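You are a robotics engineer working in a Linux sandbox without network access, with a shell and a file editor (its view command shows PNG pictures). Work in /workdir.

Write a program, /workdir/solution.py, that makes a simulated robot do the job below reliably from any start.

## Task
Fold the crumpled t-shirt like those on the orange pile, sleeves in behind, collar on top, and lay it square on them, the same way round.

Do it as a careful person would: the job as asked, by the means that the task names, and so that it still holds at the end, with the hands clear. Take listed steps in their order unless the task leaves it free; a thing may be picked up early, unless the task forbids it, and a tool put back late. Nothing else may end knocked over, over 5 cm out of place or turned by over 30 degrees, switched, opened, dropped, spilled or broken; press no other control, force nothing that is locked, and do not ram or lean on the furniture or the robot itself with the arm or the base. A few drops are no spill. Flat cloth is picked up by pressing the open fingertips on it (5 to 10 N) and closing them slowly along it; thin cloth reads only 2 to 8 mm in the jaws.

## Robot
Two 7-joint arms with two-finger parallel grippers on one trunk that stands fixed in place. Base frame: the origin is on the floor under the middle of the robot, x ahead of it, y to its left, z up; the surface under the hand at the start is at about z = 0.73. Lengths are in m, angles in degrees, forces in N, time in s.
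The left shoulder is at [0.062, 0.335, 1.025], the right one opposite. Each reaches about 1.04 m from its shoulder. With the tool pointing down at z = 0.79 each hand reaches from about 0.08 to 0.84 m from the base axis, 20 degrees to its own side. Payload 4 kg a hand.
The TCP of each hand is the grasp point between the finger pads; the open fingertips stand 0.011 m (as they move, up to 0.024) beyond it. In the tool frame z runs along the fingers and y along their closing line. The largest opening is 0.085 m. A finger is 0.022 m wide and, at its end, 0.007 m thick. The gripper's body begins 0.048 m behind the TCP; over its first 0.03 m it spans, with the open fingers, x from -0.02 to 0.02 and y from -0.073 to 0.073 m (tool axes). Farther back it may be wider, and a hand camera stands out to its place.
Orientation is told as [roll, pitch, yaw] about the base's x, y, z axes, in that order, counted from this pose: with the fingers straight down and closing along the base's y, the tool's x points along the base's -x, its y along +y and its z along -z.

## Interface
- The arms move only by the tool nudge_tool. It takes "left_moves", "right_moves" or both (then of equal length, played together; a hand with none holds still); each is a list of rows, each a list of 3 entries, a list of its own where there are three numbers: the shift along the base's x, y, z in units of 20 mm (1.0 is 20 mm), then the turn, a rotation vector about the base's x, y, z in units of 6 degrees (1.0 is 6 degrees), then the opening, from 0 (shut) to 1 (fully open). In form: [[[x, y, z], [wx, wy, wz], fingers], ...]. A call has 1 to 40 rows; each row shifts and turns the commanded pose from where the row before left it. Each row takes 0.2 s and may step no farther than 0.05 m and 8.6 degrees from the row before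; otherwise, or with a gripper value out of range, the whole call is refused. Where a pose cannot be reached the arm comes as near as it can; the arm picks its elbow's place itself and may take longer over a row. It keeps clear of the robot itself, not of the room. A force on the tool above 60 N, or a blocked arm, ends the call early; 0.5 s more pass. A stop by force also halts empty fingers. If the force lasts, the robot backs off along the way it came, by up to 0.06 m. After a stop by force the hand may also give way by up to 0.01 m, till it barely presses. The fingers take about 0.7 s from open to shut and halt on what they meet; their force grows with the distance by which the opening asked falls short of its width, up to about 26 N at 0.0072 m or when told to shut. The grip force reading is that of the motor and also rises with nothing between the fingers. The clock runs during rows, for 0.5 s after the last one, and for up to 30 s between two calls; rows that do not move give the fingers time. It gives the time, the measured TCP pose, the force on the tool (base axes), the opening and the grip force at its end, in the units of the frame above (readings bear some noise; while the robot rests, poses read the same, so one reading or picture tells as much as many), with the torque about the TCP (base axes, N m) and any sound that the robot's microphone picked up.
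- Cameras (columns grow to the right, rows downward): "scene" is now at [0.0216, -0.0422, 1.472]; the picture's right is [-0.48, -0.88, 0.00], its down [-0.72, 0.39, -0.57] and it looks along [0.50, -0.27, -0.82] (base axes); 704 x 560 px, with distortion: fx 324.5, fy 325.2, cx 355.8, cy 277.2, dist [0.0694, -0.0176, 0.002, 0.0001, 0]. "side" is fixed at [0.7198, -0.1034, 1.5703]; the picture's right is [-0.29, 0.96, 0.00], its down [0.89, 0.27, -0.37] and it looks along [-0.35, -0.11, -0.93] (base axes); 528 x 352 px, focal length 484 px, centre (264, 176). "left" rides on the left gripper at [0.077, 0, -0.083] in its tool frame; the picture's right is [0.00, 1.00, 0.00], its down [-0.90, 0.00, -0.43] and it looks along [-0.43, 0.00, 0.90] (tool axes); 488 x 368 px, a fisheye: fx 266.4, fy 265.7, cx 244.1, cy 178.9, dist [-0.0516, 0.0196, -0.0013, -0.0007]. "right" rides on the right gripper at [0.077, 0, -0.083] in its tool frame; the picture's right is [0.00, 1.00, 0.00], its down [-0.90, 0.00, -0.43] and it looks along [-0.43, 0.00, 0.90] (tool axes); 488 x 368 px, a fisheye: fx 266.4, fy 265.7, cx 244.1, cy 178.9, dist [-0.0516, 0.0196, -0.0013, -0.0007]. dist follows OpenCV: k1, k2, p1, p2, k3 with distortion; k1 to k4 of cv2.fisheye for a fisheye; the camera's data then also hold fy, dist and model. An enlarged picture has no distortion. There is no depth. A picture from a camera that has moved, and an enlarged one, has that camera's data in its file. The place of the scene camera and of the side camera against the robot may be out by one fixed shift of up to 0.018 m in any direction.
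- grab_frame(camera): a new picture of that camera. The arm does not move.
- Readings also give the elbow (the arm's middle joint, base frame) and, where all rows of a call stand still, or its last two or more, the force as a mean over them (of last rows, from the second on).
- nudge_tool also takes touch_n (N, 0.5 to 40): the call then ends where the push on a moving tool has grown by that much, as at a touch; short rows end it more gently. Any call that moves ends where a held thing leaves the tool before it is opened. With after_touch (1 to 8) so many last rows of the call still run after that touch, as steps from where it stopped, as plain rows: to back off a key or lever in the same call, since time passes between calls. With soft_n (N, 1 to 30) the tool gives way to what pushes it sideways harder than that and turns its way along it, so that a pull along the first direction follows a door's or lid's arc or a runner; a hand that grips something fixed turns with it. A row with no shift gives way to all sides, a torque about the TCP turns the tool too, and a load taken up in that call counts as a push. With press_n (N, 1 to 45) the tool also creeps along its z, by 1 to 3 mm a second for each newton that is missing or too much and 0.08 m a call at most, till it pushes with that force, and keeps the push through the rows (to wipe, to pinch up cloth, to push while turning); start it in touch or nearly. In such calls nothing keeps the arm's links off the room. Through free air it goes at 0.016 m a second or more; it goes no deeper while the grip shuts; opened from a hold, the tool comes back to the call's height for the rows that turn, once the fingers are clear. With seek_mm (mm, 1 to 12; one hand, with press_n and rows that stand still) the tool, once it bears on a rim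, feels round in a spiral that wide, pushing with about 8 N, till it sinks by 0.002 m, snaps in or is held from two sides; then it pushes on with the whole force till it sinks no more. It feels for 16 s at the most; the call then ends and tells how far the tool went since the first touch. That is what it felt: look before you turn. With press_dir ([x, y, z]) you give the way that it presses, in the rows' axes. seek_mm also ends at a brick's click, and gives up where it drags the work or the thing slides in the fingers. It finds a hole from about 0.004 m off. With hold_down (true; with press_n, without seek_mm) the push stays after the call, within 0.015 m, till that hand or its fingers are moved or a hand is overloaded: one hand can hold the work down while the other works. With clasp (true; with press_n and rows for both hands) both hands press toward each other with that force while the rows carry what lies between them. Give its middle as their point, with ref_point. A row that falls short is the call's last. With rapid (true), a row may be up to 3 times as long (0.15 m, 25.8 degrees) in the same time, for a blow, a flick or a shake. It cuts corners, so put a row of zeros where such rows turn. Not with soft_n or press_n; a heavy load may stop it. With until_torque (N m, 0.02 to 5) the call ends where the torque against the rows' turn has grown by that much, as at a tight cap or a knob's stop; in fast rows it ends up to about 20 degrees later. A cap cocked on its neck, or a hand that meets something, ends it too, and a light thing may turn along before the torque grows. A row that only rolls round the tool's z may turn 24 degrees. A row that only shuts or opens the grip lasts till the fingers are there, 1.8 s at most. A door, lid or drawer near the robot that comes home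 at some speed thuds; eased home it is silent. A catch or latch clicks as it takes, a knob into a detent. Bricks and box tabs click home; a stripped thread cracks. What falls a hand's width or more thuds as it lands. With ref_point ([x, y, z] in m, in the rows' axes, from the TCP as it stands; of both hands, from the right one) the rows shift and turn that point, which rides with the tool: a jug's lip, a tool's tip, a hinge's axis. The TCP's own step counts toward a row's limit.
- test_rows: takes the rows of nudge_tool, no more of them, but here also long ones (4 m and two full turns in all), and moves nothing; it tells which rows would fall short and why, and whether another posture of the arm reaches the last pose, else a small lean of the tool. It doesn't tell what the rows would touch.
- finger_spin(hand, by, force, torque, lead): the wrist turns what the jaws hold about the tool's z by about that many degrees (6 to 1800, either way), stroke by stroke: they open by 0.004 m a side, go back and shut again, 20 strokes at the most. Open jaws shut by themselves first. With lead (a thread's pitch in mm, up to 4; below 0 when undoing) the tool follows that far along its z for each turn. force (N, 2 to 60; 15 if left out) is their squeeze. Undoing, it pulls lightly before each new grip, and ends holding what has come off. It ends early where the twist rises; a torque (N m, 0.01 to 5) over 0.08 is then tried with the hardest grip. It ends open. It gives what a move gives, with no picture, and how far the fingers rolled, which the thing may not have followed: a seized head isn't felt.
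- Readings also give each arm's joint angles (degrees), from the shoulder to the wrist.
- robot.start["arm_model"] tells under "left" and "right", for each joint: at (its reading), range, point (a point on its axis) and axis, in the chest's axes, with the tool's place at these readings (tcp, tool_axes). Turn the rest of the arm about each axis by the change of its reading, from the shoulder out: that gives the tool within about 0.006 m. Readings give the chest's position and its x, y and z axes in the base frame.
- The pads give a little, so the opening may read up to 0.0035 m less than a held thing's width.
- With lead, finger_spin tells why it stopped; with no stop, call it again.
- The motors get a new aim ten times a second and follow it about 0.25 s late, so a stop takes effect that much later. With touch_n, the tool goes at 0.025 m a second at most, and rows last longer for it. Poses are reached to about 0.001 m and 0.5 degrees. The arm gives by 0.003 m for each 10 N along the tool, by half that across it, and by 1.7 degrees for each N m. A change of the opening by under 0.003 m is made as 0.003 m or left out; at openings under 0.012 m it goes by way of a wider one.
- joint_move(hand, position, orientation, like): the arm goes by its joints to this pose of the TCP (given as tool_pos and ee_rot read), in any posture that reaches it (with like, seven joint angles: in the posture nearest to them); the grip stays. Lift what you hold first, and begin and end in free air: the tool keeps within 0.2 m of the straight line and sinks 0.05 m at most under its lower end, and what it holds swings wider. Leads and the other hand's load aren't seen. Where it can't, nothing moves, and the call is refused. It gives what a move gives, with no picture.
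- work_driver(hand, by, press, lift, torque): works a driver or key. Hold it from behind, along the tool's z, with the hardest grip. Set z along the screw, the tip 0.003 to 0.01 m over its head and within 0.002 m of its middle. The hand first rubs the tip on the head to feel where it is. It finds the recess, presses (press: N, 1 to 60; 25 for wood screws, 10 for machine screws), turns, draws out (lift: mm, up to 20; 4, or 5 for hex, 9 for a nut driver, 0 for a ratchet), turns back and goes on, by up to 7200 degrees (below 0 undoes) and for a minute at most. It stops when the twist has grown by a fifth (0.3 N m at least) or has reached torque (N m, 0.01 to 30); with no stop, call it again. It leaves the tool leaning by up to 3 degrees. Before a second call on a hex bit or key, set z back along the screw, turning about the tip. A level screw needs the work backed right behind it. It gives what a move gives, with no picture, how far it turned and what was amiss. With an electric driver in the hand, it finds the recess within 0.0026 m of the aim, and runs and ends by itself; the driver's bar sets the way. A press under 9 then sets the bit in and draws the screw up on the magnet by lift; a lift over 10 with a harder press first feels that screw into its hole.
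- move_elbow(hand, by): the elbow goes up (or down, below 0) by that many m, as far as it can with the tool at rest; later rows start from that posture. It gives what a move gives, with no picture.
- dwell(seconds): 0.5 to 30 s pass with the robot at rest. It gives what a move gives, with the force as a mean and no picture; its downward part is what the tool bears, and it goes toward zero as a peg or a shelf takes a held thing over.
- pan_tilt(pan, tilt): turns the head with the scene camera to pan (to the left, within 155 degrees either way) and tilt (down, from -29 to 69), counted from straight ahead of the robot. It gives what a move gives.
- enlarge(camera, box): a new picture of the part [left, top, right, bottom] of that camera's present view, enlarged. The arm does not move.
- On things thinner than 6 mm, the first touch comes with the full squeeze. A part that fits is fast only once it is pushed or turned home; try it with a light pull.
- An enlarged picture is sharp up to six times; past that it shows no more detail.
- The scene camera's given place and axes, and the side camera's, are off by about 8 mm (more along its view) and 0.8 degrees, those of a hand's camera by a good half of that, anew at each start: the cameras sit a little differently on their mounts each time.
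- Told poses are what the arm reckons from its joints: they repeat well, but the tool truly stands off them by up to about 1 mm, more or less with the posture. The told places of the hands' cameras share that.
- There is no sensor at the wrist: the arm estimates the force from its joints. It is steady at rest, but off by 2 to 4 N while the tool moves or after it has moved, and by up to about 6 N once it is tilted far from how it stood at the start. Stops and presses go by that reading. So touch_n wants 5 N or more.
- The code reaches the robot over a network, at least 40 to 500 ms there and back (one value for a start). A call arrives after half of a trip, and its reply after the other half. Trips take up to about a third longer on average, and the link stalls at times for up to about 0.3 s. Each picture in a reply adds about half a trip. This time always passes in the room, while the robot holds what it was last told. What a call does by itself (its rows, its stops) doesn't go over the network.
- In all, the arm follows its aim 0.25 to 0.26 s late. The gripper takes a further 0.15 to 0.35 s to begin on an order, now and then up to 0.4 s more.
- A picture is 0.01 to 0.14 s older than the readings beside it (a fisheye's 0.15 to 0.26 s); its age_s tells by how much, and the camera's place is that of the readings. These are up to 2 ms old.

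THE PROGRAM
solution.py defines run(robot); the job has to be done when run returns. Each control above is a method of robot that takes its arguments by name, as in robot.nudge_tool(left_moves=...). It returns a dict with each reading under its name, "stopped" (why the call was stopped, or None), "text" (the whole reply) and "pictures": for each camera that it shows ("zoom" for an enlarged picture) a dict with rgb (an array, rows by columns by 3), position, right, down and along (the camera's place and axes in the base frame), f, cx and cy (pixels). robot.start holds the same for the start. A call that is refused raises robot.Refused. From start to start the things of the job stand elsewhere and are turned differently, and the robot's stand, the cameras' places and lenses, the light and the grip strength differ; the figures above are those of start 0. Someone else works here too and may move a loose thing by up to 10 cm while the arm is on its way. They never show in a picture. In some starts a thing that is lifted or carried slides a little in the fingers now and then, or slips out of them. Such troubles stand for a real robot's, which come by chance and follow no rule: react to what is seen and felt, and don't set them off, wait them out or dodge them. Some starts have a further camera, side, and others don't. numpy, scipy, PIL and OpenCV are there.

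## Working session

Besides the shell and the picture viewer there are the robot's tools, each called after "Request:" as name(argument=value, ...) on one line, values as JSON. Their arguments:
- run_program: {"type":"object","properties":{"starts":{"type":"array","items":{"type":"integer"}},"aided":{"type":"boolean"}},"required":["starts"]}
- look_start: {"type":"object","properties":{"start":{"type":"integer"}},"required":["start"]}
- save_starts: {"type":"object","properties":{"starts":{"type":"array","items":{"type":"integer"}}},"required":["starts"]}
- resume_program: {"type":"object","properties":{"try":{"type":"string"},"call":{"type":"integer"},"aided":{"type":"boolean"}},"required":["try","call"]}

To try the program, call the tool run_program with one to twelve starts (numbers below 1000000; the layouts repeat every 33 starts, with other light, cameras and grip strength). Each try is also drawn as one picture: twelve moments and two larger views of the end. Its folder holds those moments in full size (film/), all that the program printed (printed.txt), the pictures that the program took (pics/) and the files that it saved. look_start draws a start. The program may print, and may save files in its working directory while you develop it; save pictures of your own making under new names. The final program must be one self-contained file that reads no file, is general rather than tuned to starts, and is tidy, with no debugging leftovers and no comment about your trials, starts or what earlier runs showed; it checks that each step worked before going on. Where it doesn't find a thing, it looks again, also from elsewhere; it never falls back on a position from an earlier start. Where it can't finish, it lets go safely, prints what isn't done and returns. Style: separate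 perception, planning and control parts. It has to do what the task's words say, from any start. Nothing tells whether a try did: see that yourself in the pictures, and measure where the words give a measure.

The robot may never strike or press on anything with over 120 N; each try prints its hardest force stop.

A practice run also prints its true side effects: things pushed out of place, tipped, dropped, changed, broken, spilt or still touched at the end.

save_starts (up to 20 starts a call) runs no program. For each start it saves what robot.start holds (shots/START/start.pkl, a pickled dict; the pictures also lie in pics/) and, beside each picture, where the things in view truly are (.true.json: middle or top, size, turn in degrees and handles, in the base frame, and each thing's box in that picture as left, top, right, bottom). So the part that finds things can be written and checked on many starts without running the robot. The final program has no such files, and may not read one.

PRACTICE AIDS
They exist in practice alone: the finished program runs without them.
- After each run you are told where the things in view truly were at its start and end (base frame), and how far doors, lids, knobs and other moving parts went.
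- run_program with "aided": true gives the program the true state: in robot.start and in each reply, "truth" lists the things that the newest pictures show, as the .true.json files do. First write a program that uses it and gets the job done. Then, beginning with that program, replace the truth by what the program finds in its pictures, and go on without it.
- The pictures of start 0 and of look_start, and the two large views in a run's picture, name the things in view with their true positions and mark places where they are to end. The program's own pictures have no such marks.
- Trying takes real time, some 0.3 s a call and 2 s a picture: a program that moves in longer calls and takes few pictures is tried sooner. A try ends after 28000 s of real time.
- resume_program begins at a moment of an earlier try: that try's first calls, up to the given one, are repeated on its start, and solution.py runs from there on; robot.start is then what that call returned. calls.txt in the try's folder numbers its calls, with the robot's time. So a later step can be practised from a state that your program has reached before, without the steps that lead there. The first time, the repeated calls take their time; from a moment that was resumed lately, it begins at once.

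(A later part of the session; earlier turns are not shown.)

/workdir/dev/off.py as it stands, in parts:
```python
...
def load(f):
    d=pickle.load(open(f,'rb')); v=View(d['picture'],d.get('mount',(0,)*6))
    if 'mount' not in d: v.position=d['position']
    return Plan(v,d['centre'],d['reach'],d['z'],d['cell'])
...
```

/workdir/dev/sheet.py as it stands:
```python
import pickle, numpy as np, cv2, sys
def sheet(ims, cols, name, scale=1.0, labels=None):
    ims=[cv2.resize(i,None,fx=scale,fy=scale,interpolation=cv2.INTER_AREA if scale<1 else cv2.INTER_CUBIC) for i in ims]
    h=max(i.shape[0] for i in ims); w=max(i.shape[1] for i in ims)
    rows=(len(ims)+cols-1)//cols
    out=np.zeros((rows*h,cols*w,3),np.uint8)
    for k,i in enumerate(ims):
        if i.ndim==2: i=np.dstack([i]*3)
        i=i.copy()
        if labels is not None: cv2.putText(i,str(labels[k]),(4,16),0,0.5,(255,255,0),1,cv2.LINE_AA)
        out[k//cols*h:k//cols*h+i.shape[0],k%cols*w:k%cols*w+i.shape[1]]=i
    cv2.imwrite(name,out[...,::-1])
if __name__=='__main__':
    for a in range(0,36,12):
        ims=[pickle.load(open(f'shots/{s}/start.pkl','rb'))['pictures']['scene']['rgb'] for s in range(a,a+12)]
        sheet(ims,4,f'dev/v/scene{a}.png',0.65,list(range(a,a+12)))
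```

```bash
cd /workdir && cat dev/dbg.py dev/x1.py dev/e2.py dev/off.py dev/last.py
```

```text
import pickle, time
T0=[time.time()]
def grid(plan,marks=()):
    im=plan.rgb.copy(); H,W=im.shape[:2]
    for k in range(-30,30):
        v=k*0.05; r,c=np.round(plan.cells([v,v])).astype(int)
        if 0<=r<H: cv2.putText(im,f'{v:.2f}',(2,r+4),0,0.4,(255,255,0),1); im[r,40::10]=(255,255,255)
        if 0<=c<W: cv2.putText(im,f'{v:.2f}',(c-16,12),0,0.4,(255,255,0),1); im[16::10,c]=(255,255,255)
    for m in marks:
        r,c=plan.cells(m[:2]); cv2.circle(im,(int(c),int(r)),3,(0,255,0),-1)
    return im
NS=[0]
def save(plan,name='',marks=()):
    NS[0]+=1; n=f'o_{NS[0]:02d}{name}'
    cv2.imwrite(n+'.png',grid(plan,marks)[...,::-1])
    pickle.dump(dict(picture=plan.view.picture,position=plan.view.position,centre=plan.world(np.array(plan.rgb.shape[:2])/2),reach=plan.rgb.shape[0]*plan.cell/2,z=plan.z,cell=plan.cell),open(n+'.pkl','wb'))
def show(A,tag,hands=HANDS):
    r=A.reading
    print(f"[{tag}] t={r['time_s']} real={time.time()-T0[0]:.0f} {r['stopped'] or ''}",*[f"| {h[0]} {np.round(A.pose(h).tip,3).tolist()} F{r[h+'_wrist_force']} gap {r[h+'_finger_gap']} {r[h+'_finger_force']}" for h in hands])
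def truth(r):
    for t in r.get('truth',[]):
        if 'crumpled' in t['name']: print('   truth',t['own_corners'],t['neck'],'top',t['top_z'],'open',t['lies_open']); return t
Z=np.zeros(2)
def up(A,h,z): p=A.pose(h); return replace(p,position=at_height(p.position,max(z,p.position[2])))
def look(A,c,name='',z=TABLE_Z+0.004,reach=0.26,height=0.45,yaw=180):
    A.follow({'left':[up(A,'left',0.85),tip_pose('left',[0.34,0.27,0.9],150,0.4)],'right':[up(A,'right',0.85),camera_pose(at_height(c-[0.04,0.03],TABLE_Z+height),at_height(c,TABLE_Z),yaw)]})
    r=A.robot.grab_frame(camera='right'); truth(r)
    plan=Plan(View(r['pictures']['right'],MOUNT),c,reach,z); save(plan,name)
    g=garments(plan); return min(g,key=lambda p:length(p.centre-c))
MOUNT=np.zeros(6)
def pinch(A,spots,opening=0.42,z=TABLE_Z,press=6):
    P={h:(lambda dz,h=h,s=s:tip_pose(h,at_height(s[0],z+dz),s[1],opening,lean=s[2] if len(s)>2 else Z,give=unit(s[1]))) for h,s in spots.items()}
    A.follow({h:[P[h](0.09),P[h](0.025),P[h](0.005)] for h in spots},step=[0.045,0.045,0.012])
    A.play({h:[replace(A.pose(h),opening=g).moved([0.0001*(k%2),0,0]) for k,g in enumerate([opening]*2+[opening*0.72,opening*0.45,0,0,0,0],1)] for h in spots},press_n=press)
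    show(A,'pinched',list(spots))
def carry(A,ways,step=0.025,leans=None,yaws=None):
    A.follow({h:[tip_pose(h,p,A.pose(h).yaw if yaws is None else yaws[h][k],0,lean=A.pose(h).lean if leans is None else leans[h][k]) for k,p in enumerate(w)] for h,w in ways.items()},step=step); show(A,'carried',list(ways))
def release(A,hands,back=Z,opening=0.3):
    A.play({h:[replace(A.pose(h),opening=opening).moved([0,0,d]) for d in (0.0002,0.0004,0.0006,0.0008)]+[replace(A.pose(h),opening=opening).moved(at_height(back*f,d)) for f,d in ((0.5,0.015),(1,0.035),(1,0.07))] for h in hands})
def arc(p,q,h,z0=0.734,z1=0.738,n=6):
    p=np.array(p[:2]);q=np.array(q[:2])
    return [[*(p+(q-p)*(1-np.cos(t))/2), z0+(z1-z0)*t/np.pi+h*np.sin(t)] for t in np.linspace(0,np.pi,n+1)[1:]]
def zoom(A,c,name,z=0.735,reach=0.2,marks=()):
    v=View(A.robot.grab_frame(camera='right')['pictures']['right'],MOUNT)
    pic=A.robot.enlarge(camera='right',box=v.box_round([at_height(c+[a,b],z) for a in(-reach,reach) for b in (-reach,reach)]))['pictures']['zoom']
    save(Plan(View(pic,MOUNT),c,reach,z,0.0006),name,marks)
def side(A,p,r=0.14,cam='scene'):
    v=View(A.robot.grab_frame(camera=cam)['pictures'][cam])
    A.robot.enlarge(camera=cam,box=v.box_round([np.array(p)+[a,b,c] for a in(-r,r) for b in (-r,r) for c in (-r/2,r/2)]))
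from math import comb
def trailer(H0,h0,H1,h1,L=0.15,n=30):
    T0=H0-L*unit(h0); T1=H1-L*unit(h1); d=length(T1-T0); k=d/(3*np.cos(np.radians(h1-h0)/4)**2)
    t=np.linspace(0,1,n)[:,None]; B=[T0,T0+k*unit(h0),T1-k*unit(h1),T1]
    T=sum(comb(3,k)*(1-t)**(3-k)*t**k*B[k] for k in range(4))
    D=sum(comb(2,k)*(1-t)**(2-k)*t**k*(B[k+1]-B[k]) for k in range(3))
    hs=np.degrees(np.unwrap(np.arctan2(D[:,1],D[:,0])))
    return T+L*np.array([unit(h) for h in hs]),hs
def piletruth(r):
    print('   pile',[t['centre'] for t in r.get('truth',[]) if 'folded' in t['name'] and t['centre'][2]>0.775])
def run(robot):
    A=Arms(robot)
    F=Frame(np.array([0.574,0.056]),14); V=unit(104)
    pinch(A,{'left':(F.world([0.010,0.061]),284,-15*V),'right':(F.world([0.010,-0.061]),104,15*V)},opening=0.5)
    S=(('left',1),('right',-1))
    way=[(0.01,0.76),(0.02,0.82),(0.03,0.875),(0.02,0.925)]
    carry(A,{h:[at_height(F.world([u,s*0.061]),z) for u,z in way] for h,s in S},step=0.03)
    G=Frame(np.array([0.60,0.0]),0); V=unit(90)
    def go(way):
        n=len(way)
        carry(A,{h:[at_height(G.world([u,s*0.061]),z) for u,z in way] for h,s in S},step=0.03,yaws={h:[180+s*90]*n for h,s in S},leans={h:[-s*15*V]*n for h,s in S})
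    go([(-0.18,0.93),(-0.16,0.895),(-0.10,0.865)]); side(A,[0.48,0.0,0.8],cam='side')
    go([(-0.045,0.81),(-0.015,0.765),(0.0,0.745)])
    release(A,['left','right'],back=0.03*unit(0),opening=0.4)
    A.follow({'left':[A.pose('left').moved([0,0.1,0.08])],'right':[A.pose('right').moved([0,-0.1,0.08])]})
    c=G.world([-0.08,0])
    g=look(A,c+[0.03,0],'a',height=0.36,z=0.74); zoom(A,c,'z',reach=0.15,z=0.745); show(A,'a'); side(A,[*c,0.75])
    q=G.local(g.points); print(q.min(0),q.max(0))
    C=g.points[np.argmax(g.points@unit(45))]; h0=45
    H0=C-0.018*unit(h0)
    pinch(A,{'right':(H0,h0+270)},opening=0.45)
    P=Frame(np.array([0.61,-0.436]),0); h1=-133
    H1=P.world([-0.089,-0.0815])-0.022*unit(h1)
    H,hs=trailer(H0,h0,H1,h1)
    dist=np.linalg.norm(np.maximum(np.abs(P.local(H))-[0.089,0.0815],0),axis=1)
    z=np.interp(dist,[0.0,0.10],[0.85,0.748]); left=np.linalg.norm(H-H1,axis=1); z=np.minimum(z,0.815+0.4*left)
    print(np.c_[H,z,hs].round(2)[::3].tolist())
    W=[at_height(a,b) for a,b in zip(H,z)]
    A.robot.pan_tilt(pan=-20,tilt=48)
    for a,b in ((1,12),(12,22),(22,26),(26,30)):
        carry(A,{'right':W[a:b]},yaws={'right':hs[a:b]+270},leans={'right':[Z]*(b-a)},step=0.03)
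        side(A,W[b-1]-at_height(0.1*unit(hs[b-1]),0),r=0.16,cam='side'); piletruth(robot.grab_frame(camera='scene'))
    release(A,['right'],opening=0.45)
    c=P.origin
    g=look(A,c,'a',height=0.40,z=0.805); zoom(A,c,'z',reach=0.15,z=0.805); show(A,'a')
    side(A,[*c,0.8])
import sys,glob,pickle,os
src=''.join(open(f).read() for f in sorted(glob.glob('/workdir/dev/src/*.py')))+open('/workdir/dev/dbg.py').read()
exec(compile(src,'src','exec'),globals())
sys.path.insert(0,'/workdir/dev')
from sheet import sheet
def load(f):
    d=pickle.load(open(f,'rb')); v=View(d['picture'],d.get('mount',(0,)*6))
    if 'mount' not in d: v.position=d['position']
    return Plan(v,d['centre'],d['reach'],d['z'],d['cell'])
def draw(im,plan,pts,col,closed=False,th=1):
    cv2.polylines(im,[np.round(plan.cells(np.asarray(pts))[:,::-1]).astype(np.int32)],closed,col,th)
def dot(im,plan,p,col,r=3):
    a,b=plan.cells(p[:2]); cv2.circle(im,(int(b),int(a)),r,col,-1)
import sys,glob,cv2,os
sys.path.insert(0,'/workdir/dev')
from sheet import sheet
# last.py run cols scale nlast pattern...
runs=sorted(glob.glob(f'/workdir/runs/{sys.argv[1]}*')); cols=int(sys.argv[2]); sc=float(sys.argv[3]); n=int(sys.argv[4])
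fs=[]
for run in runs:
  for p in sys.argv[5:]:
    fs+=sorted(glob.glob(f'{run}/{p}*.png')) if p.startswith('o_') else sorted(glob.glob(f'{run}/pics/*{p}*.png'))[-n:]
ims=[cv2.imread(f)[...,::-1] for f in fs]
ims=[cv2.resize(i,None,fx=500/max(i.shape),fy=500/max(i.shape),interpolation=cv2.INTER_AREA) for i in ims]
sheet(ims,cols,'/workdir/dev/v/a.png',sc,[('' if len(runs)==1 else f.split('_start')[1].split('/')[0]+':')+os.path.basename(f)[:-4] for f in fs])
```

View /workdir/start0/pics/000_scene.png

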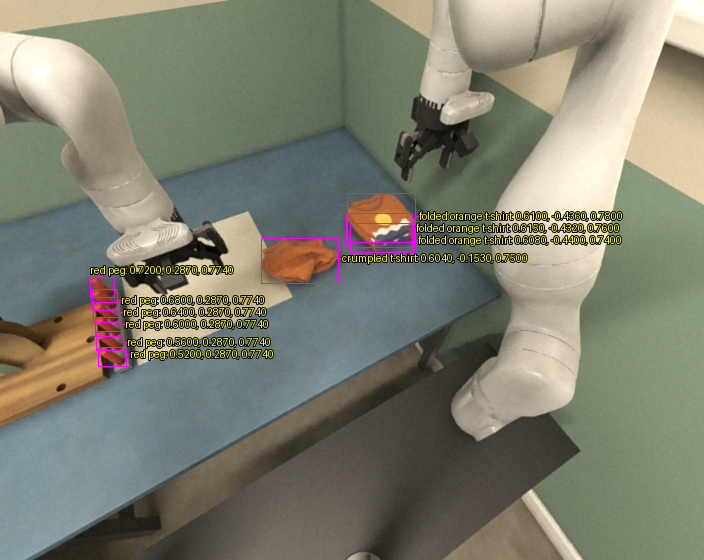

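```bash
cd /workdir && ls runs runs/022_start0 runs/013_start24 shots | head -120; cat dev/e1.py; cat dev/ik.py; cat dev/sheet.py
```

```text
runs:
002_start1
004_start0
005_start0
006_start0
007_start0
008_start0
009_start0
010_start0
011_start0
012_start0
013_start24
013_start26
013_start32
013_start7
014_start0
015_start0
016_start0
017_start0
018_start0
019_start0
020_start0
021_start0
022_start0

runs/013_start24:
calls.txt
film
film.png
o_01scene.pkl
o_01scene.png
o_02pile.pkl
o_02pile.png
o_03pile.pkl
o_03pile.png
o_04pile.pkl
o_04pile.png
o_05heap.pkl
o_05heap.png
o_06zoom.pkl
o_06zoom.png
o_07after.pkl
o_07after.png
pics
printed.txt
solution.py

runs/022_start0:
calls.txt
film
film.png
o_01a.pkl
o_01a.png
o_02z.pkl
o_02z.png
o_03a.pkl
o_03a.png
o_04z.pkl
o_04z.png
pics
printed.txt
solution.py

shots:
0
1
10
11
12
13
14
15
16
17
18
19
2
20
21
22
23
24
25
26
27
28
29
3
30
31
32
33
34
35
36
4
5
6
66
7
8
9
def run(robot):
    global MOUNT
    A=Arms(robot); T0[0]=time.time(); print('wall',time.time()%10000)
    th=robot.start['truth']; pile=max([t['centre'] for t in th if 'folded' in t['name']],key=lambda c:c[2]); sh=truth(robot.start)
    p=np.array([pile[0],pile[1],0.79])
    print(A.swing_to('left',tip_pose('left',[0.34,0.25,0.95],160,1)),A.reading['left_joint angles']); show(A,'l')
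    print(A.swing_to('right',tip_pose('right',[0.38,-0.30,0.97],185,1)),A.reading['right_joint angles']); show(A,'r')
    r=robot.pan_tilt(pan=0,tilt=52); r=robot.grab_frame(camera='scene'); save(Plan(View(r['pictures']['scene']),[0.6,0],0.7,TABLE_Z,0.002),'scene')
    S=[]
    for off,yaw in (([-0.16,0.18],270),([-0.16,0.08],100),([0,0],180)):
        q=camera_pose(p+[*off,0.30],p,yaw)
        ok=A.follow({'right':[q]}); print(ok,within_reach('right',q),A.reading['right_joint angles'],A.reading['time_s'])
        pic=robot.grab_frame(camera='right')['pictures']['right']
        plan=Plan(View(pic),p,0.15,0.79); save(plan,'pile')
        g=min(garments(plan),key=lambda g:length(g.centre-p[:2])); s=sun_on(g)
        S.append((pic,plan.view.project(at_height(s,0.79))))
    pt,MOUNT,err=locate_and_calibrate(S,p); print('sun',(pt-p).round(4),MOUNT.round(4),err)
    c=np.array(sh['centre'][:2])
    look(A,c,'heap',height=0.36,reach=0.2)
    v=View(robot.grab_frame(camera='right')['pictures']['right'],MOUNT)
    pic=robot.enlarge(camera='right',box=v.box_round([at_height(c+[a,b],0.74) for a in(-.13,.13) for b in (-.13,.13)]))['pictures']['zoom']
    save(Plan(View(pic,MOUNT),c,0.15,0.733,0.0005),'zoom',[sh['own_corners'][0]])
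    oc=np.array(sh['own_corners']); an=heading(oc[2]-oc[0])-104
    F=Frame(oc[0,:2],an)
    pinch(A,{'right':(F.world([-0.010,0.014]),180+an)})
    y0=p[1]+0.40
    a=A.pose('right').tip
    carry(A,{'right':[a+[0,0,0.12],[a[0]-0.03,a[1]+0.08,0.98],[a[0]-0.12,a[1]+0.12,0.90],[a[0]-0.19,a[1]+0.12,0.78],[a[0]-0.23,a[1]+0.12,0.735]]},step=0.04)
    release(A,['right'])
    look(A,np.array([a[0]-0.1,a[1]+0.1]),'after',height=0.40); show(A,'end'); print('wall',time.time()%10000)
exec(open('/workdir/dev/off.py').read())
M=pickle.load(open('/workdir/shots/0/start.pkl','rb'))['arm_model']
CH=np.array([0,0,1.0247])
def fk(h,q):
    m=M[h]; R=np.eye(3); t=np.zeros(3); pts=[]
    for k,a in enumerate(q):
        j={n:m[n][k] for n in ('point','axis','at')}
        p=np.array(j['point']); pts.append(R@p+t+CH)
        r=Rotation.from_rotvec(np.array(j['axis'])*np.radians(a-j['at'])).as_matrix()
        t=R@(p-r@p)+t; R=R@r
    return R@np.array(m['tcp'])+t+CH,R@np.array(m['tool_axes']).T,pts
def ik(h,pose,sw=0):
    az,s=easy_yaw(h,pose.position)-180,1 if h=='right' else -1
    q0=np.array([s*az,25,sw,90,0,65,s*(pose.yaw-az-180)],float)
    Rt=pose.rotation.as_matrix()@np.diag([-1,1,-1])
    def f(q):
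        p,R,_=fk(h,q); return np.r_[(p-pose.position)*1000,Rotation.from_matrix(R@Rt.T).as_rotvec(degrees=True),(q[2]-sw)*0.1]
    r=least_squares(f,q0); return r.x.round(0).astype(int).tolist(),round(float(np.abs(r.fun[:6]).max()),1)
import pickle, numpy as np, cv2, sys
def sheet(ims, cols, name, scale=1.0, labels=None):
    ims=[cv2.resize(i,None,fx=scale,fy=scale,interpolation=cv2.INTER_AREA if scale<1 else cv2.INTER_CUBIC) for i in ims]
    h=max(i.shape[0] for i in ims); w=max(i.shape[1] for i in ims)
    rows=(len(ims)+cols-1)//cols
    out=np.zeros((rows*h,cols*w,3),np.uint8)
    for k,i in enumerate(ims):
        if i.ndim==2: i=np.dstack([i]*3)
        i=i.copy()
        if labels is not None: cv2.putText(i,str(labels[k]),(4,16),0,0.5,(255,255,0),1,cv2.LINE_AA)
        out[k//cols*h:k//cols*h+i.shape[0],k%cols*w:k%cols*w+i.shape[1]]=i
    cv2.imwrite(name,out[...,::-1])
if __name__=='__main__':
    for a in range(0,36,12):
        ims=[pickle.load(open(f'shots/{s}/start.pkl','rb'))['pictures']['scene']['rgb'] for s in range(a,a+12)]
        sheet(ims,4,f'dev/v/scene{a}.png',0.65,list(range(a,a+12)))
```

```bash
cd /workdir && ls runs/006_start0/ runs/007_start0 runs/008_start0 runs/009_start0 runs/018_start0 runs/019_start0 | tr '\n' ' '; cat runs/006_start0/calls.txt | cut -c1-150 | head -40; python3 dev/last.py 013 4 0.8 1 o_06 o_07
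```

```text
runs/006_start0/: calls.txt film film.png pics printed.txt solution.py  runs/007_start0: calls.txt film film.png flat.pkl flat_o.png pics printed.txt solution.py  runs/008_start0: calls.txt film film.png flat.pkl o_flat.png pics printed.txt solution.py  runs/009_start0: 1.pkl calls.txt film film.png o_1.png pics printed.txt solution.py  runs/018_start0: calls.txt film film.png o_01a.pkl o_01a.png o_02z.pkl o_02z.png pics printed.txt solution.py  runs/019_start0: calls.txt film film.png o_01a.pkl o_01a.png o_02z.pkl o_02z.png pics printed.txt solution.py 1 1.4 s pan_tilt
2 4.6 s nudge_tool
3 7.1 s nudge_tool
4 8.1 s nudge_tool
5 17.4 s nudge_tool
6 17.7 s grab_frame
7 19.6 s nudge_tool
8 19.9 s grab_frame
9 20.2 s grab_frame
10 20.6 s enlarge
11 23.4 s nudge_tool
12 23.7 s enlarge
13 26.1 s nudge_tool
14 26.4 s enlarge
15 28.8 s nudge_tool
16 29.0 s enlarge
17 31.5 s nudge_tool
18 31.7 s enlarge
19 34.2 s nudge_tool
20 34.5 s enlarge
21 35.7 s nudge_tool
22 40.7 s nudge_tool
23 41.0 s grab_frame
24 41.3 s enlarge
25 41.7 s grab_frame
26 44.4 s nudge_tool
27 44.6 s grab_frame
28 52.4 s nudge_tool
29 52.6 s grab_frame
30 55.0 s nudge_tool
31 55.3 s enlarge
```

View /workdir/dev/v/a.png

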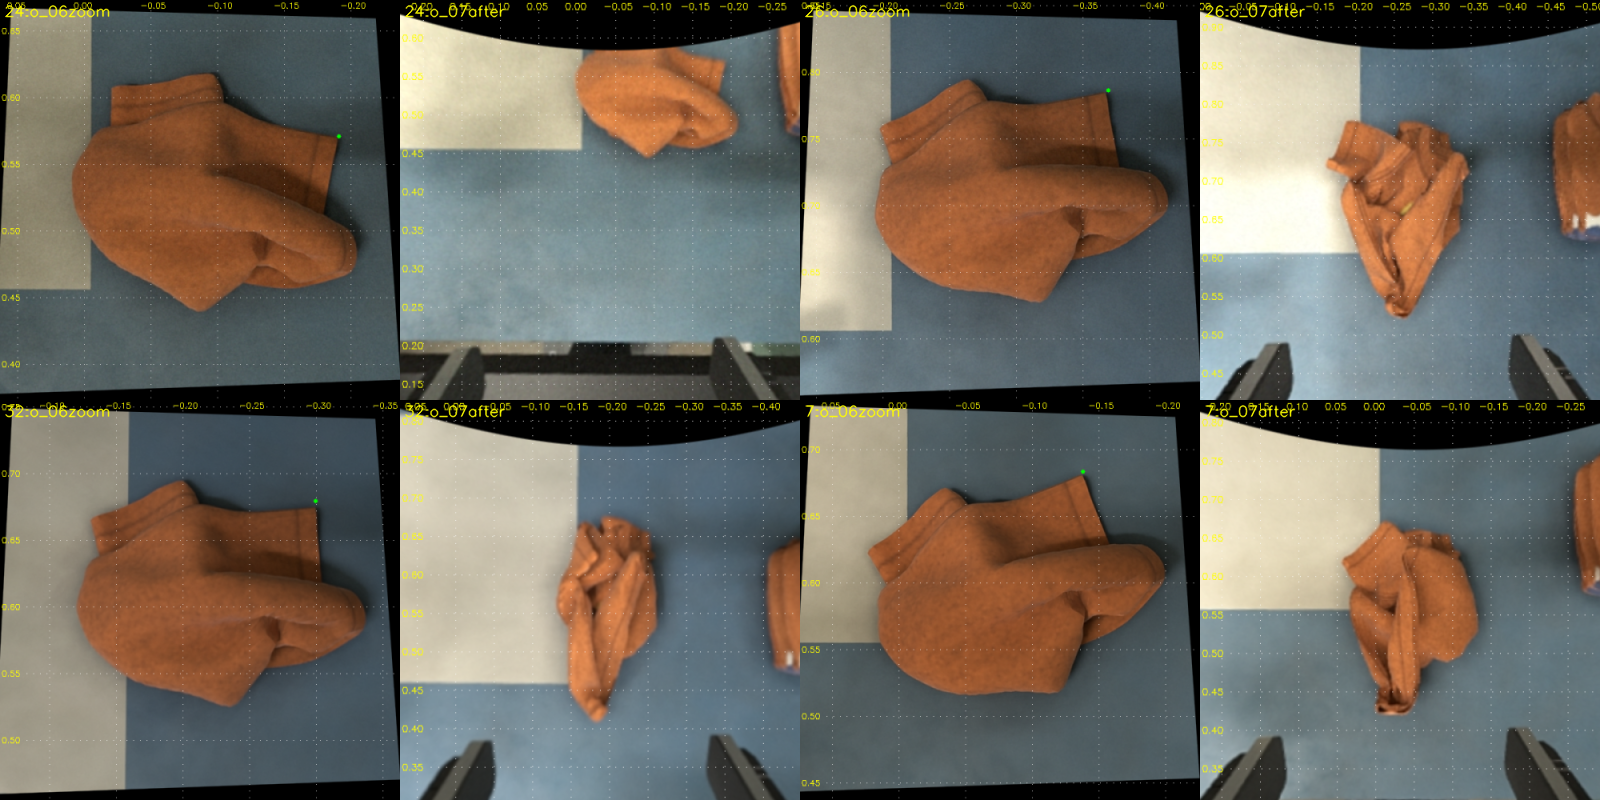

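```bash
cd /workdir && tail -45 runs/006_start0/solution.py; python3 dev/last.py 006 5 0.7 12 zoom left; cat runs/006_start0/printed.txt | cut -c1-260 | tail -30
```

```text
        return s.snap(cam,name,box=[int(b) for b in box])
    def head(s,pan,tilt):
        s.robot.pan_tilt(pan=pan,tilt=tilt); s.cams={}
    def pinch(s,pts,open_=0.45,press=6,n=6,zt=0.73):
        """pts: hand -> (x,y,yaw)"""
        s.path({h:[([p[0],p[1],max(s.pos(h)[2],0.83)],rot(p[2]),open_),([p[0],p[1],zt+0.035],)] for h,p in pts.items()})
        s.path({h:[([p[0],p[1],zt+0.024],)] for h,p in pts.items()})
        s.still(list(pts),[open_]*4+list(np.linspace(open_,0,n+1)[1:])+[0,0,0,0],press_n=press); s.show('pinched')
import numpy as np, cv2
def project(cam, P):
    P=np.asarray(P,float); d=P-np.asarray(cam['position'])
    x=d@np.asarray(cam['right']); y=d@np.asarray(cam['down']); z=d@np.asarray(cam['along'])
    fx=cam['f']; fy=cam.get('fy',fx); m=cam.get('model')
    if m=='fisheye':
        r=np.hypot(x,y); th=np.arctan2(r,z); k=cam['dist']; t2=th*th
        s=th*(1+t2*(k[0]+t2*(k[1]+t2*(k[2]+t2*k[3]))))/np.maximum(r,1e-9)
        a,b=x*s,y*s
    else:
        z=np.maximum(z,1e-3); a,b=x/z,y/z
        if m=='radial':
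            k1,k2,p1,p2,k3=cam['dist']; r2=a*a+b*b; s=1+r2*(k1+r2*(k2+r2*k3))
            a,b=a*s+2*p1*a*b+p2*(r2+2*a*a), b*s+p1*(r2+2*b*b)+2*p2*a*b
    return np.stack([a*fx+cam['cx'],b*fy+cam['cy']],-1)
def ortho(cam,x0,x1,y0,y1,z,res=0.001):
    xs=np.arange(x1,x0,-res); ys=np.arange(y1,y0,-res)
    X,Y=np.meshgrid(xs,ys,indexing='ij')
    uv=project(cam,np.stack([X,Y,np.full_like(X,z)],-1)).astype(np.float32)
    return cv2.remap(cam['rgb'],uv[...,0]-0.5,uv[...,1]-0.5,cv2.INTER_CUBIC)

def tilt(deg,az,yaw):
    """fingers lean deg from straight down toward azimuth az"""
    a=np.radians(az); return Rot.from_rotvec(np.radians(deg)*np.array([np.sin(a),-np.cos(a),0]))*rot(yaw)
def run(robot):
    A=Arms(robot)
    t0=time.time()
    A.go(right=([0.50,-0.12,1.13],rot(170))); A.show('a')
    A.path({'left':[([0.45,0.2,1.0],rot(90),1),([0.5,0.10,0.96],tilt(65,-90,90),0.7)]}); A.show('b')
    A.zoom([0.5,-0.1,0.95],0.6)
    A.snap('left')
    B=np.array(A.truth['own_corners'][1]); d=np.array([0,-np.sin(np.radians(65)),-np.cos(np.radians(65))])
    A.path({'left':[(B-0.06*d,),(B-0.002*d,)]},step=0.02); A.snap('left')
    A.still(['left'],[0.4,0.2,0,0,0,0]); A.show('grip'); A.snap('left')
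    A.path({'left':[([0.5,0.03,0.98],tilt(45,-90,90)),([0.5,0.08,1.08],tilt(25,-90,90))],'right':[([0.5,-0.12,1.11],),([0.5,-0.12,1.08],)]},step=0.03); A.show('spread')
    A.zoom([0.5,-0.0,0.95],0.6)
    print(time.time()-t0)
[a] t=35.7 stop=None
    l [0.4001, 0.2499, 1.0007] [0.0, 0.0, 0.0] F [0.4, -0.2, 0.7] gap 0.0851 0.1
    r [0.5002, -0.1203, 1.129] [-0.3, 0.0, 170.4] F [0.8, 0.4, 1.2] gap 0.0034 25.8
[b] t=40.7 stop=None
    l [0.5013, 0.0999, 0.9597] [-0.5, 64.7, 89.3] F [0.3, -1.0, 1.0] gap 0.0593 0.1
    r [0.5001, -0.1203, 1.1292] [-0.1, -0.1, 170.4] F [-1.0, 0.4, 1.0] gap 0.0034 25.5
   truth [[0.485, -0.117, 1.108], [0.49, -0.057, 0.904], [0.545, -0.152, 0.731], [0.492, -0.073, 0.842]] neck [0.512, -0.188, 0.776] top 1.12 open 0.12 {}
   truth [[0.485, -0.117, 1.108], [0.491, -0.057, 0.904], [0.545, -0.152, 0.731], [0.492, -0.074, 0.842]] neck [0.513, -0.188, 0.776] top 1.12 open 0.13 {}
   truth [[0.485, -0.117, 1.108], [0.49, -0.057, 0.904], [0.545, -0.152, 0.731], [0.491, -0.074, 0.842]] neck [0.514, -0.188, 0.776] top 1.12 open 0.13 {}
   truth [[0.485, -0.117, 1.108], [0.485, -0.062, 0.904], [0.545, -0.152, 0.731], [0.489, -0.075, 0.842]] neck [0.514, -0.188, 0.776] top 1.12 open 0.12 {}
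[grip] t=52.4 stop=None
    l [0.4898, -0.0554, 0.9043] [-0.2, 64.8, 89.9] F [0.6, -1.4, 1.0] gap 0.0027 16.3
    r [0.5001, -0.1203, 1.1292] [-0.1, -0.1, 170.4] F [-0.2, 0.9, 0.5] gap 0.0034 25.5
   truth [[0.485, -0.117, 1.108], [0.488, -0.066, 0.905], [0.547, -0.151, 0.731], [0.48, -0.078, 0.842]] neck [0.517, -0.191, 0.777] top 1.12 open 0.12 {}
[spread] t=55.0 stop=None
    l [0.4993, 0.0806, 1.0798] [0.2, 25.0, 90.2] F [0.4, -1.5, 0.3] gap 0.0027 15.8
    r [0.5005, -0.12, 1.0803] [0.0, -0.1, 170.4] F [-0.8, 1.2, 2.8] gap 0.0034 26.2
   truth [[0.485, -0.116, 1.059], [0.498, 0.072, 1.074], [0.518, 0.023, 0.81], [0.478, -0.156, 0.79]] neck [0.51, -0.007, 0.748] top 1.093 open 0.16 {}
74.64923572540283
```

View /workdir/dev/v/a.png

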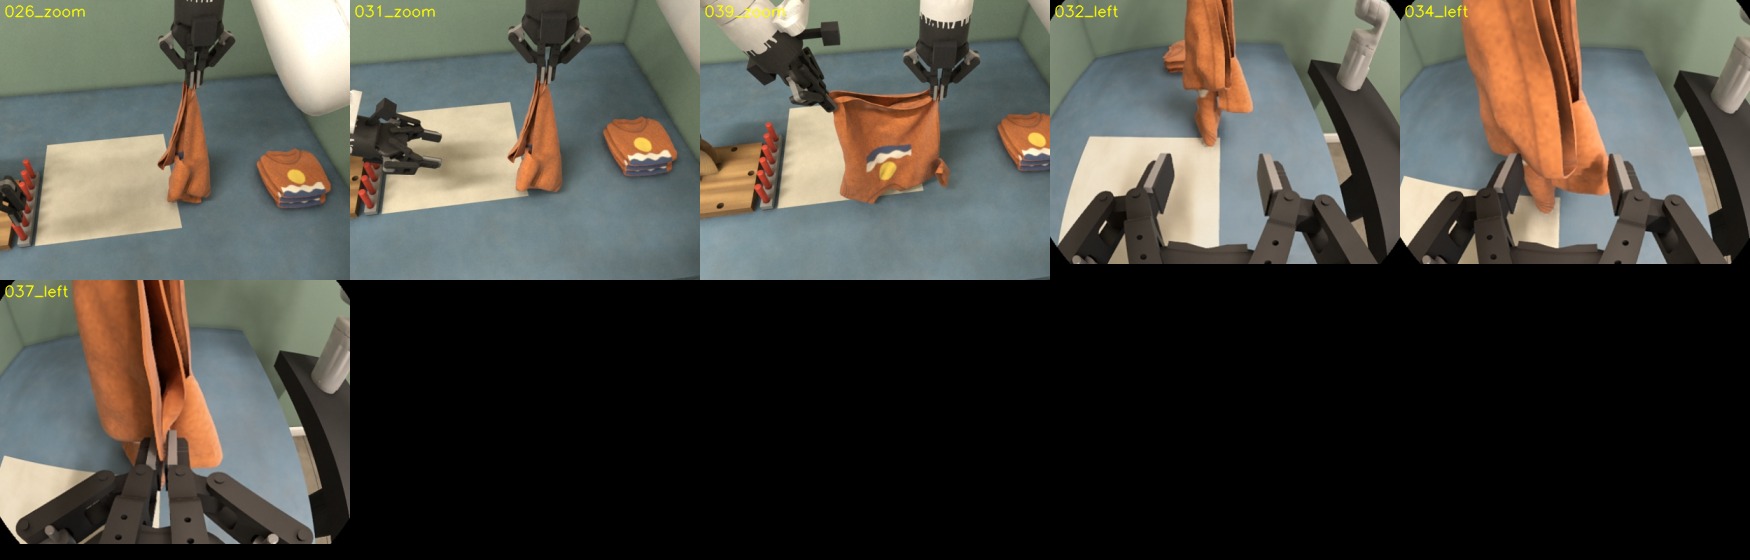

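```bash
cd /workdir && python3 - <<'E'
import json,glob
for s in range(0,33):
    t=json.load(open(glob.glob(f'shots/{s}/pics/*scene.true.json')[0]))
    t=t if isinstance(t,list) else t.get('things',t)
    f=[x for x in t if 'folded' in x['name']]
    if s==0: print(f[0]); print([x for x in t if 'crump' in x['name']])
    print(s,[(x['centre'][:2],x.get('turn_deg',x.get('turn'))) for x in sorted(f,key=lambda x:-x['centre'][2])][:2])
E
python3 dev/last.py 013 4 0.8 1 o_04 o_01
```

```text
{'name': 'folded orange t-shirt', 'centre': [0.61, -0.436, 0.78], 'size': [0.163, 0.178, 0.02], 'yaw': -90.0, 'tilt': 0, 'foot_top_z': [0.77, 0.79], 'box': [347, 193, 415, 242]}
[{'name': 'crumpled t-shirt', 'centre': [0.604, -0.153, 0.75], 'corners': [[0.652, -0.257, 0.732], [0.685, -0.088, 0.738], [0.558, -0.097, 0.765], [0.553, -0.264, 0.752]], 'top_z': 0.791, 'own_corners': [[0.652, -0.257, 0.732], [0.564, -0.174, 0.731], [0.611, -0.087, 0.731], [0.682, -0.17, 0.737]], 'lies_open': 0.27, 'neck': [0.62, -0.197, 0.742], 'box': [261, 238, 338, 283]}]
0 [([0.61, -0.436], None), ([0.615, -0.432], None)]
1 [([0.66, -0.336], None), ([0.665, -0.332], None)]
2 [([0.56, -0.386], None), ([0.565, -0.382], None)]
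3 [([0.61, -0.386], None), ([0.615, -0.382], None)]
4 [([0.61, -0.436], None), ([0.615, -0.432], None)]
5 [([0.61, -0.386], None), ([0.615, -0.382], None)]
6 [([0.66, -0.536], None), ([0.665, -0.532], None)]
7 [([0.66, -0.336], None), ([0.665, -0.332], None)]
8 [([0.56, -0.536], None), ([0.565, -0.532], None)]
9 [([0.56, -0.436], None), ([0.565, -0.432], None)]
10 [([0.66, -0.336], None), ([0.665, -0.332], None)]
11 [([0.71, -0.386], None), ([0.715, -0.382], None)]
12 [([0.66, -0.436], None), ([0.665, -0.432], None)]
13 [([0.56, -0.386], None), ([0.566, -0.381], None)]
14 [([0.71, -0.436], None), ([0.715, -0.432], None)]
15 [([0.56, -0.436], None), ([0.566, -0.431], None)]
16 [([0.56, -0.436], None), ([0.565, -0.432], None)]
17 [([0.61, -0.486], None), ([0.615, -0.482], None)]
18 [([0.66, -0.386], None), ([0.666, -0.381], None)]
19 [([0.61, -0.336], None), ([0.615, -0.332], None)]
20 [([0.71, -0.386], None), ([0.715, -0.382], None)]
21 [([0.56, -0.536], None), ([0.566, -0.531], None)]
22 [([0.61, -0.336], None), ([0.616, -0.331], None)]
23 [([0.56, -0.486], None), ([0.566, -0.481], None)]
24 [([0.56, -0.336], None), ([0.566, -0.331], None)]
25 [([0.61, -0.486], None), ([0.615, -0.482], None)]
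26 [([0.71, -0.536], None), ([0.716, -0.531], None)]
27 [([0.71, -0.386], None), ([0.716, -0.381], None)]
28 [([0.66, -0.486], None), ([0.665, -0.482], None)]
29 [([0.66, -0.436], None), ([0.665, -0.432], None)]
30 [([0.61, -0.436], None), ([0.615, -0.432], None)]
31 [([0.61, -0.436], None), ([0.615, -0.432], None)]
32 [([0.56, -0.486], None), ([0.566, -0.481], None)]
```

View /workdir/dev/v/a.png

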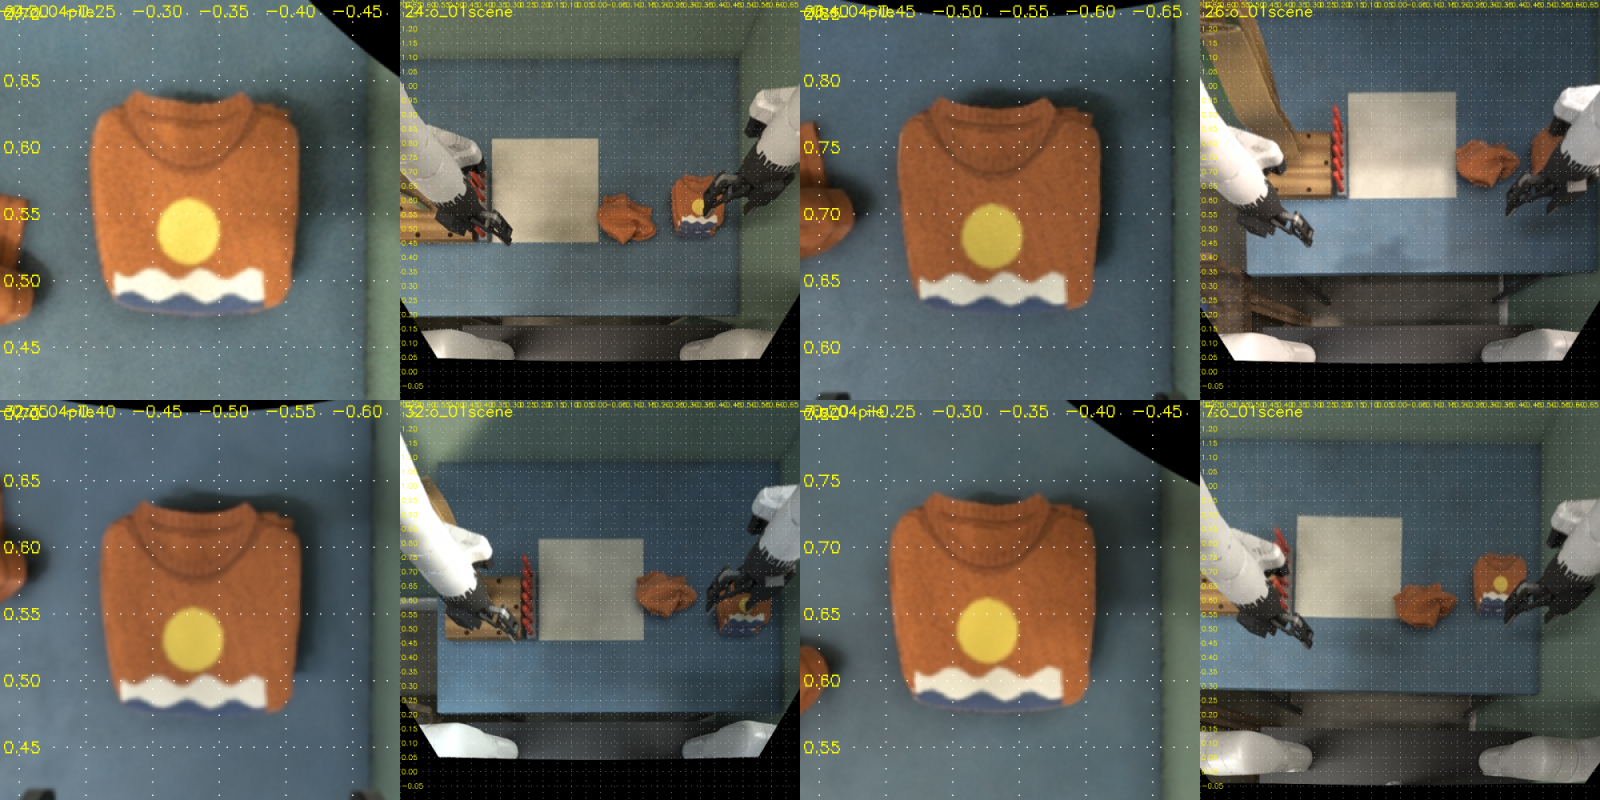

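```bash
cd /workdir && ls runs/014_start0 runs/015_start0 | tr '\n' ' '; python3 - <<'E'
exec(open('dev/off.py').read())
fs=['runs/018_start0/o_02z.png','runs/019_start0/o_02z.png','runs/009_start0/o_1.png']+sorted(glob.glob('runs/014_start0/o_*.png'))[-2:]+sorted(glob.glob('runs/015_start0/o_*.png'))[-1:]+['runs/022_start0/o_02z.png','runs/022_start0/o_04z.png']
ims=[cv2.imread(f)[...,::-1] for f in fs]
ims=[cv2.resize(i,None,fx=420/max(i.shape),fy=420/max(i.shape),interpolation=cv2.INTER_AREA) for i in ims]
sheet(ims,4,'dev/v/a.png',1,[f[5:] for f in fs])
d=pickle.load(open('runs/018_start0/o_02z.pkl','rb'))['picture']; e=pickle.load(open('runs/018_start0/o_01a.pkl','rb'))['picture']
print({k:v for k,v in d.items() if k!='rgb'},d['rgb'].shape); print({k:v for k,v in e.items() if k!='rgb'})
E
sed -n '/^def run/,$p' runs/018_start0/solution.py; sed -n '/^def run/,$p' runs/014_start0/solution.py
```

```text
runs/014_start0: calls.txt film film.png o_01a.pkl o_01a.png o_02z.pkl o_02z.png pics printed.txt solution.py  runs/015_start0: calls.txt film film.png o_01a.pkl o_01a.png o_02z.pkl o_02z.png pics printed.txt solution.py {'position': array([ 5.1910e-01, -6.0000e-04,  1.1505e+00]), 'right': array([ 0.013 , -0.9975, -0.0703]), 'down': array([-0.987 , -0.0241,  0.1591]), 'along': array([-0.1604,  0.0673, -0.9848]), 'f': 381.5, 'cx': 237.9, 'cy': 364.4, 'age_s': 0.254} (488, 488, 3)
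{'position': array([ 5.1890e-01, -6.0000e-04,  1.1505e+00]), 'right': array([ 0.0129, -0.9975, -0.0703]), 'down': array([-0.987, -0.024,  0.159]), 'along': array([-0.1603,  0.0673, -0.9848]), 'f': 266.4, 'cx': 244.1, 'cy': 178.9, 'fy': 265.7, 'dist': array([-0.0516,  0.0196, -0.0013, -0.0007]), 'model': 'fisheye', 'age_s': 0.255}
def run(robot):
    A=Arms(robot)
    robot.pan_tilt(pan=0,tilt=48)
    print(A.swing_to('right',tip_pose('right',[0.55,-0.2,0.95],185,1)))
    c1=np.array([0.655,-0.098]); c2=np.array([0.449,-0.078])
    pinch(A,{'right':(c1,170),'left':(c2,190)})
    P=lambda x,y,z:np.array([x,y,z])
    R=[P(0.655,-0.08,0.80),P(0.65,0.02,0.98),P(0.63,0.08,1.07),P(0.63,0.08,1.15)]
    L=[P(0.445,-0.07,0.77),P(0.425,0.02,0.91),P(0.40,0.08,1.0),P(0.40,0.08,1.08)]
    carry(A,{'right':R,'left':L},step=0.04,leans={'right':[Z]*4,'left':[Z]*4},yaws={'right':[180]*4,'left':[180]*4})
    print(A.reading['left_joint angles'],A.reading['right_joint angles'])
    side(A,[0.55,0.08,0.9],r=0.25); side(A,[0.55,0.08,0.9],r=0.25,cam='side')
    R=[P(0.63,-0.17,1.15),P(0.63,-0.17,1.11),P(0.63,-0.03,0.98),P(0.63,0.13,0.82),P(0.63,0.22,0.738)]
    L=[P(0.40,-0.17,1.08),P(0.40,-0.17,1.04),P(0.40,-0.04,0.92),P(0.40,0.08,0.79),P(0.40,0.15,0.738)]
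    carry(A,{'right':R,'left':L},step=0.04,leans={'right':[Z]*5,'left':[Z]*5},yaws={'right':[180]*5,'left':[180]*5})
    print(A.reading['left_joint angles'],A.reading['right_joint angles'])
    release(A,['left','right'],back=np.array([0,0.03]))
    c=np.array([0.56,0.03])
    g=look(A,c,'a',height=0.42); zoom(A,c,'z',reach=0.23); show(A,'a')
def run(robot):
    A=Arms(robot); c=np.array([0.57,0.05])
    print(A.swing_to('right',tip_pose('right',[0.45,-0.15,1.0],185,1)))
    look(A,c,'a',height=0.42); zoom(A,c,'z',reach=0.21); show(A,'a')
```

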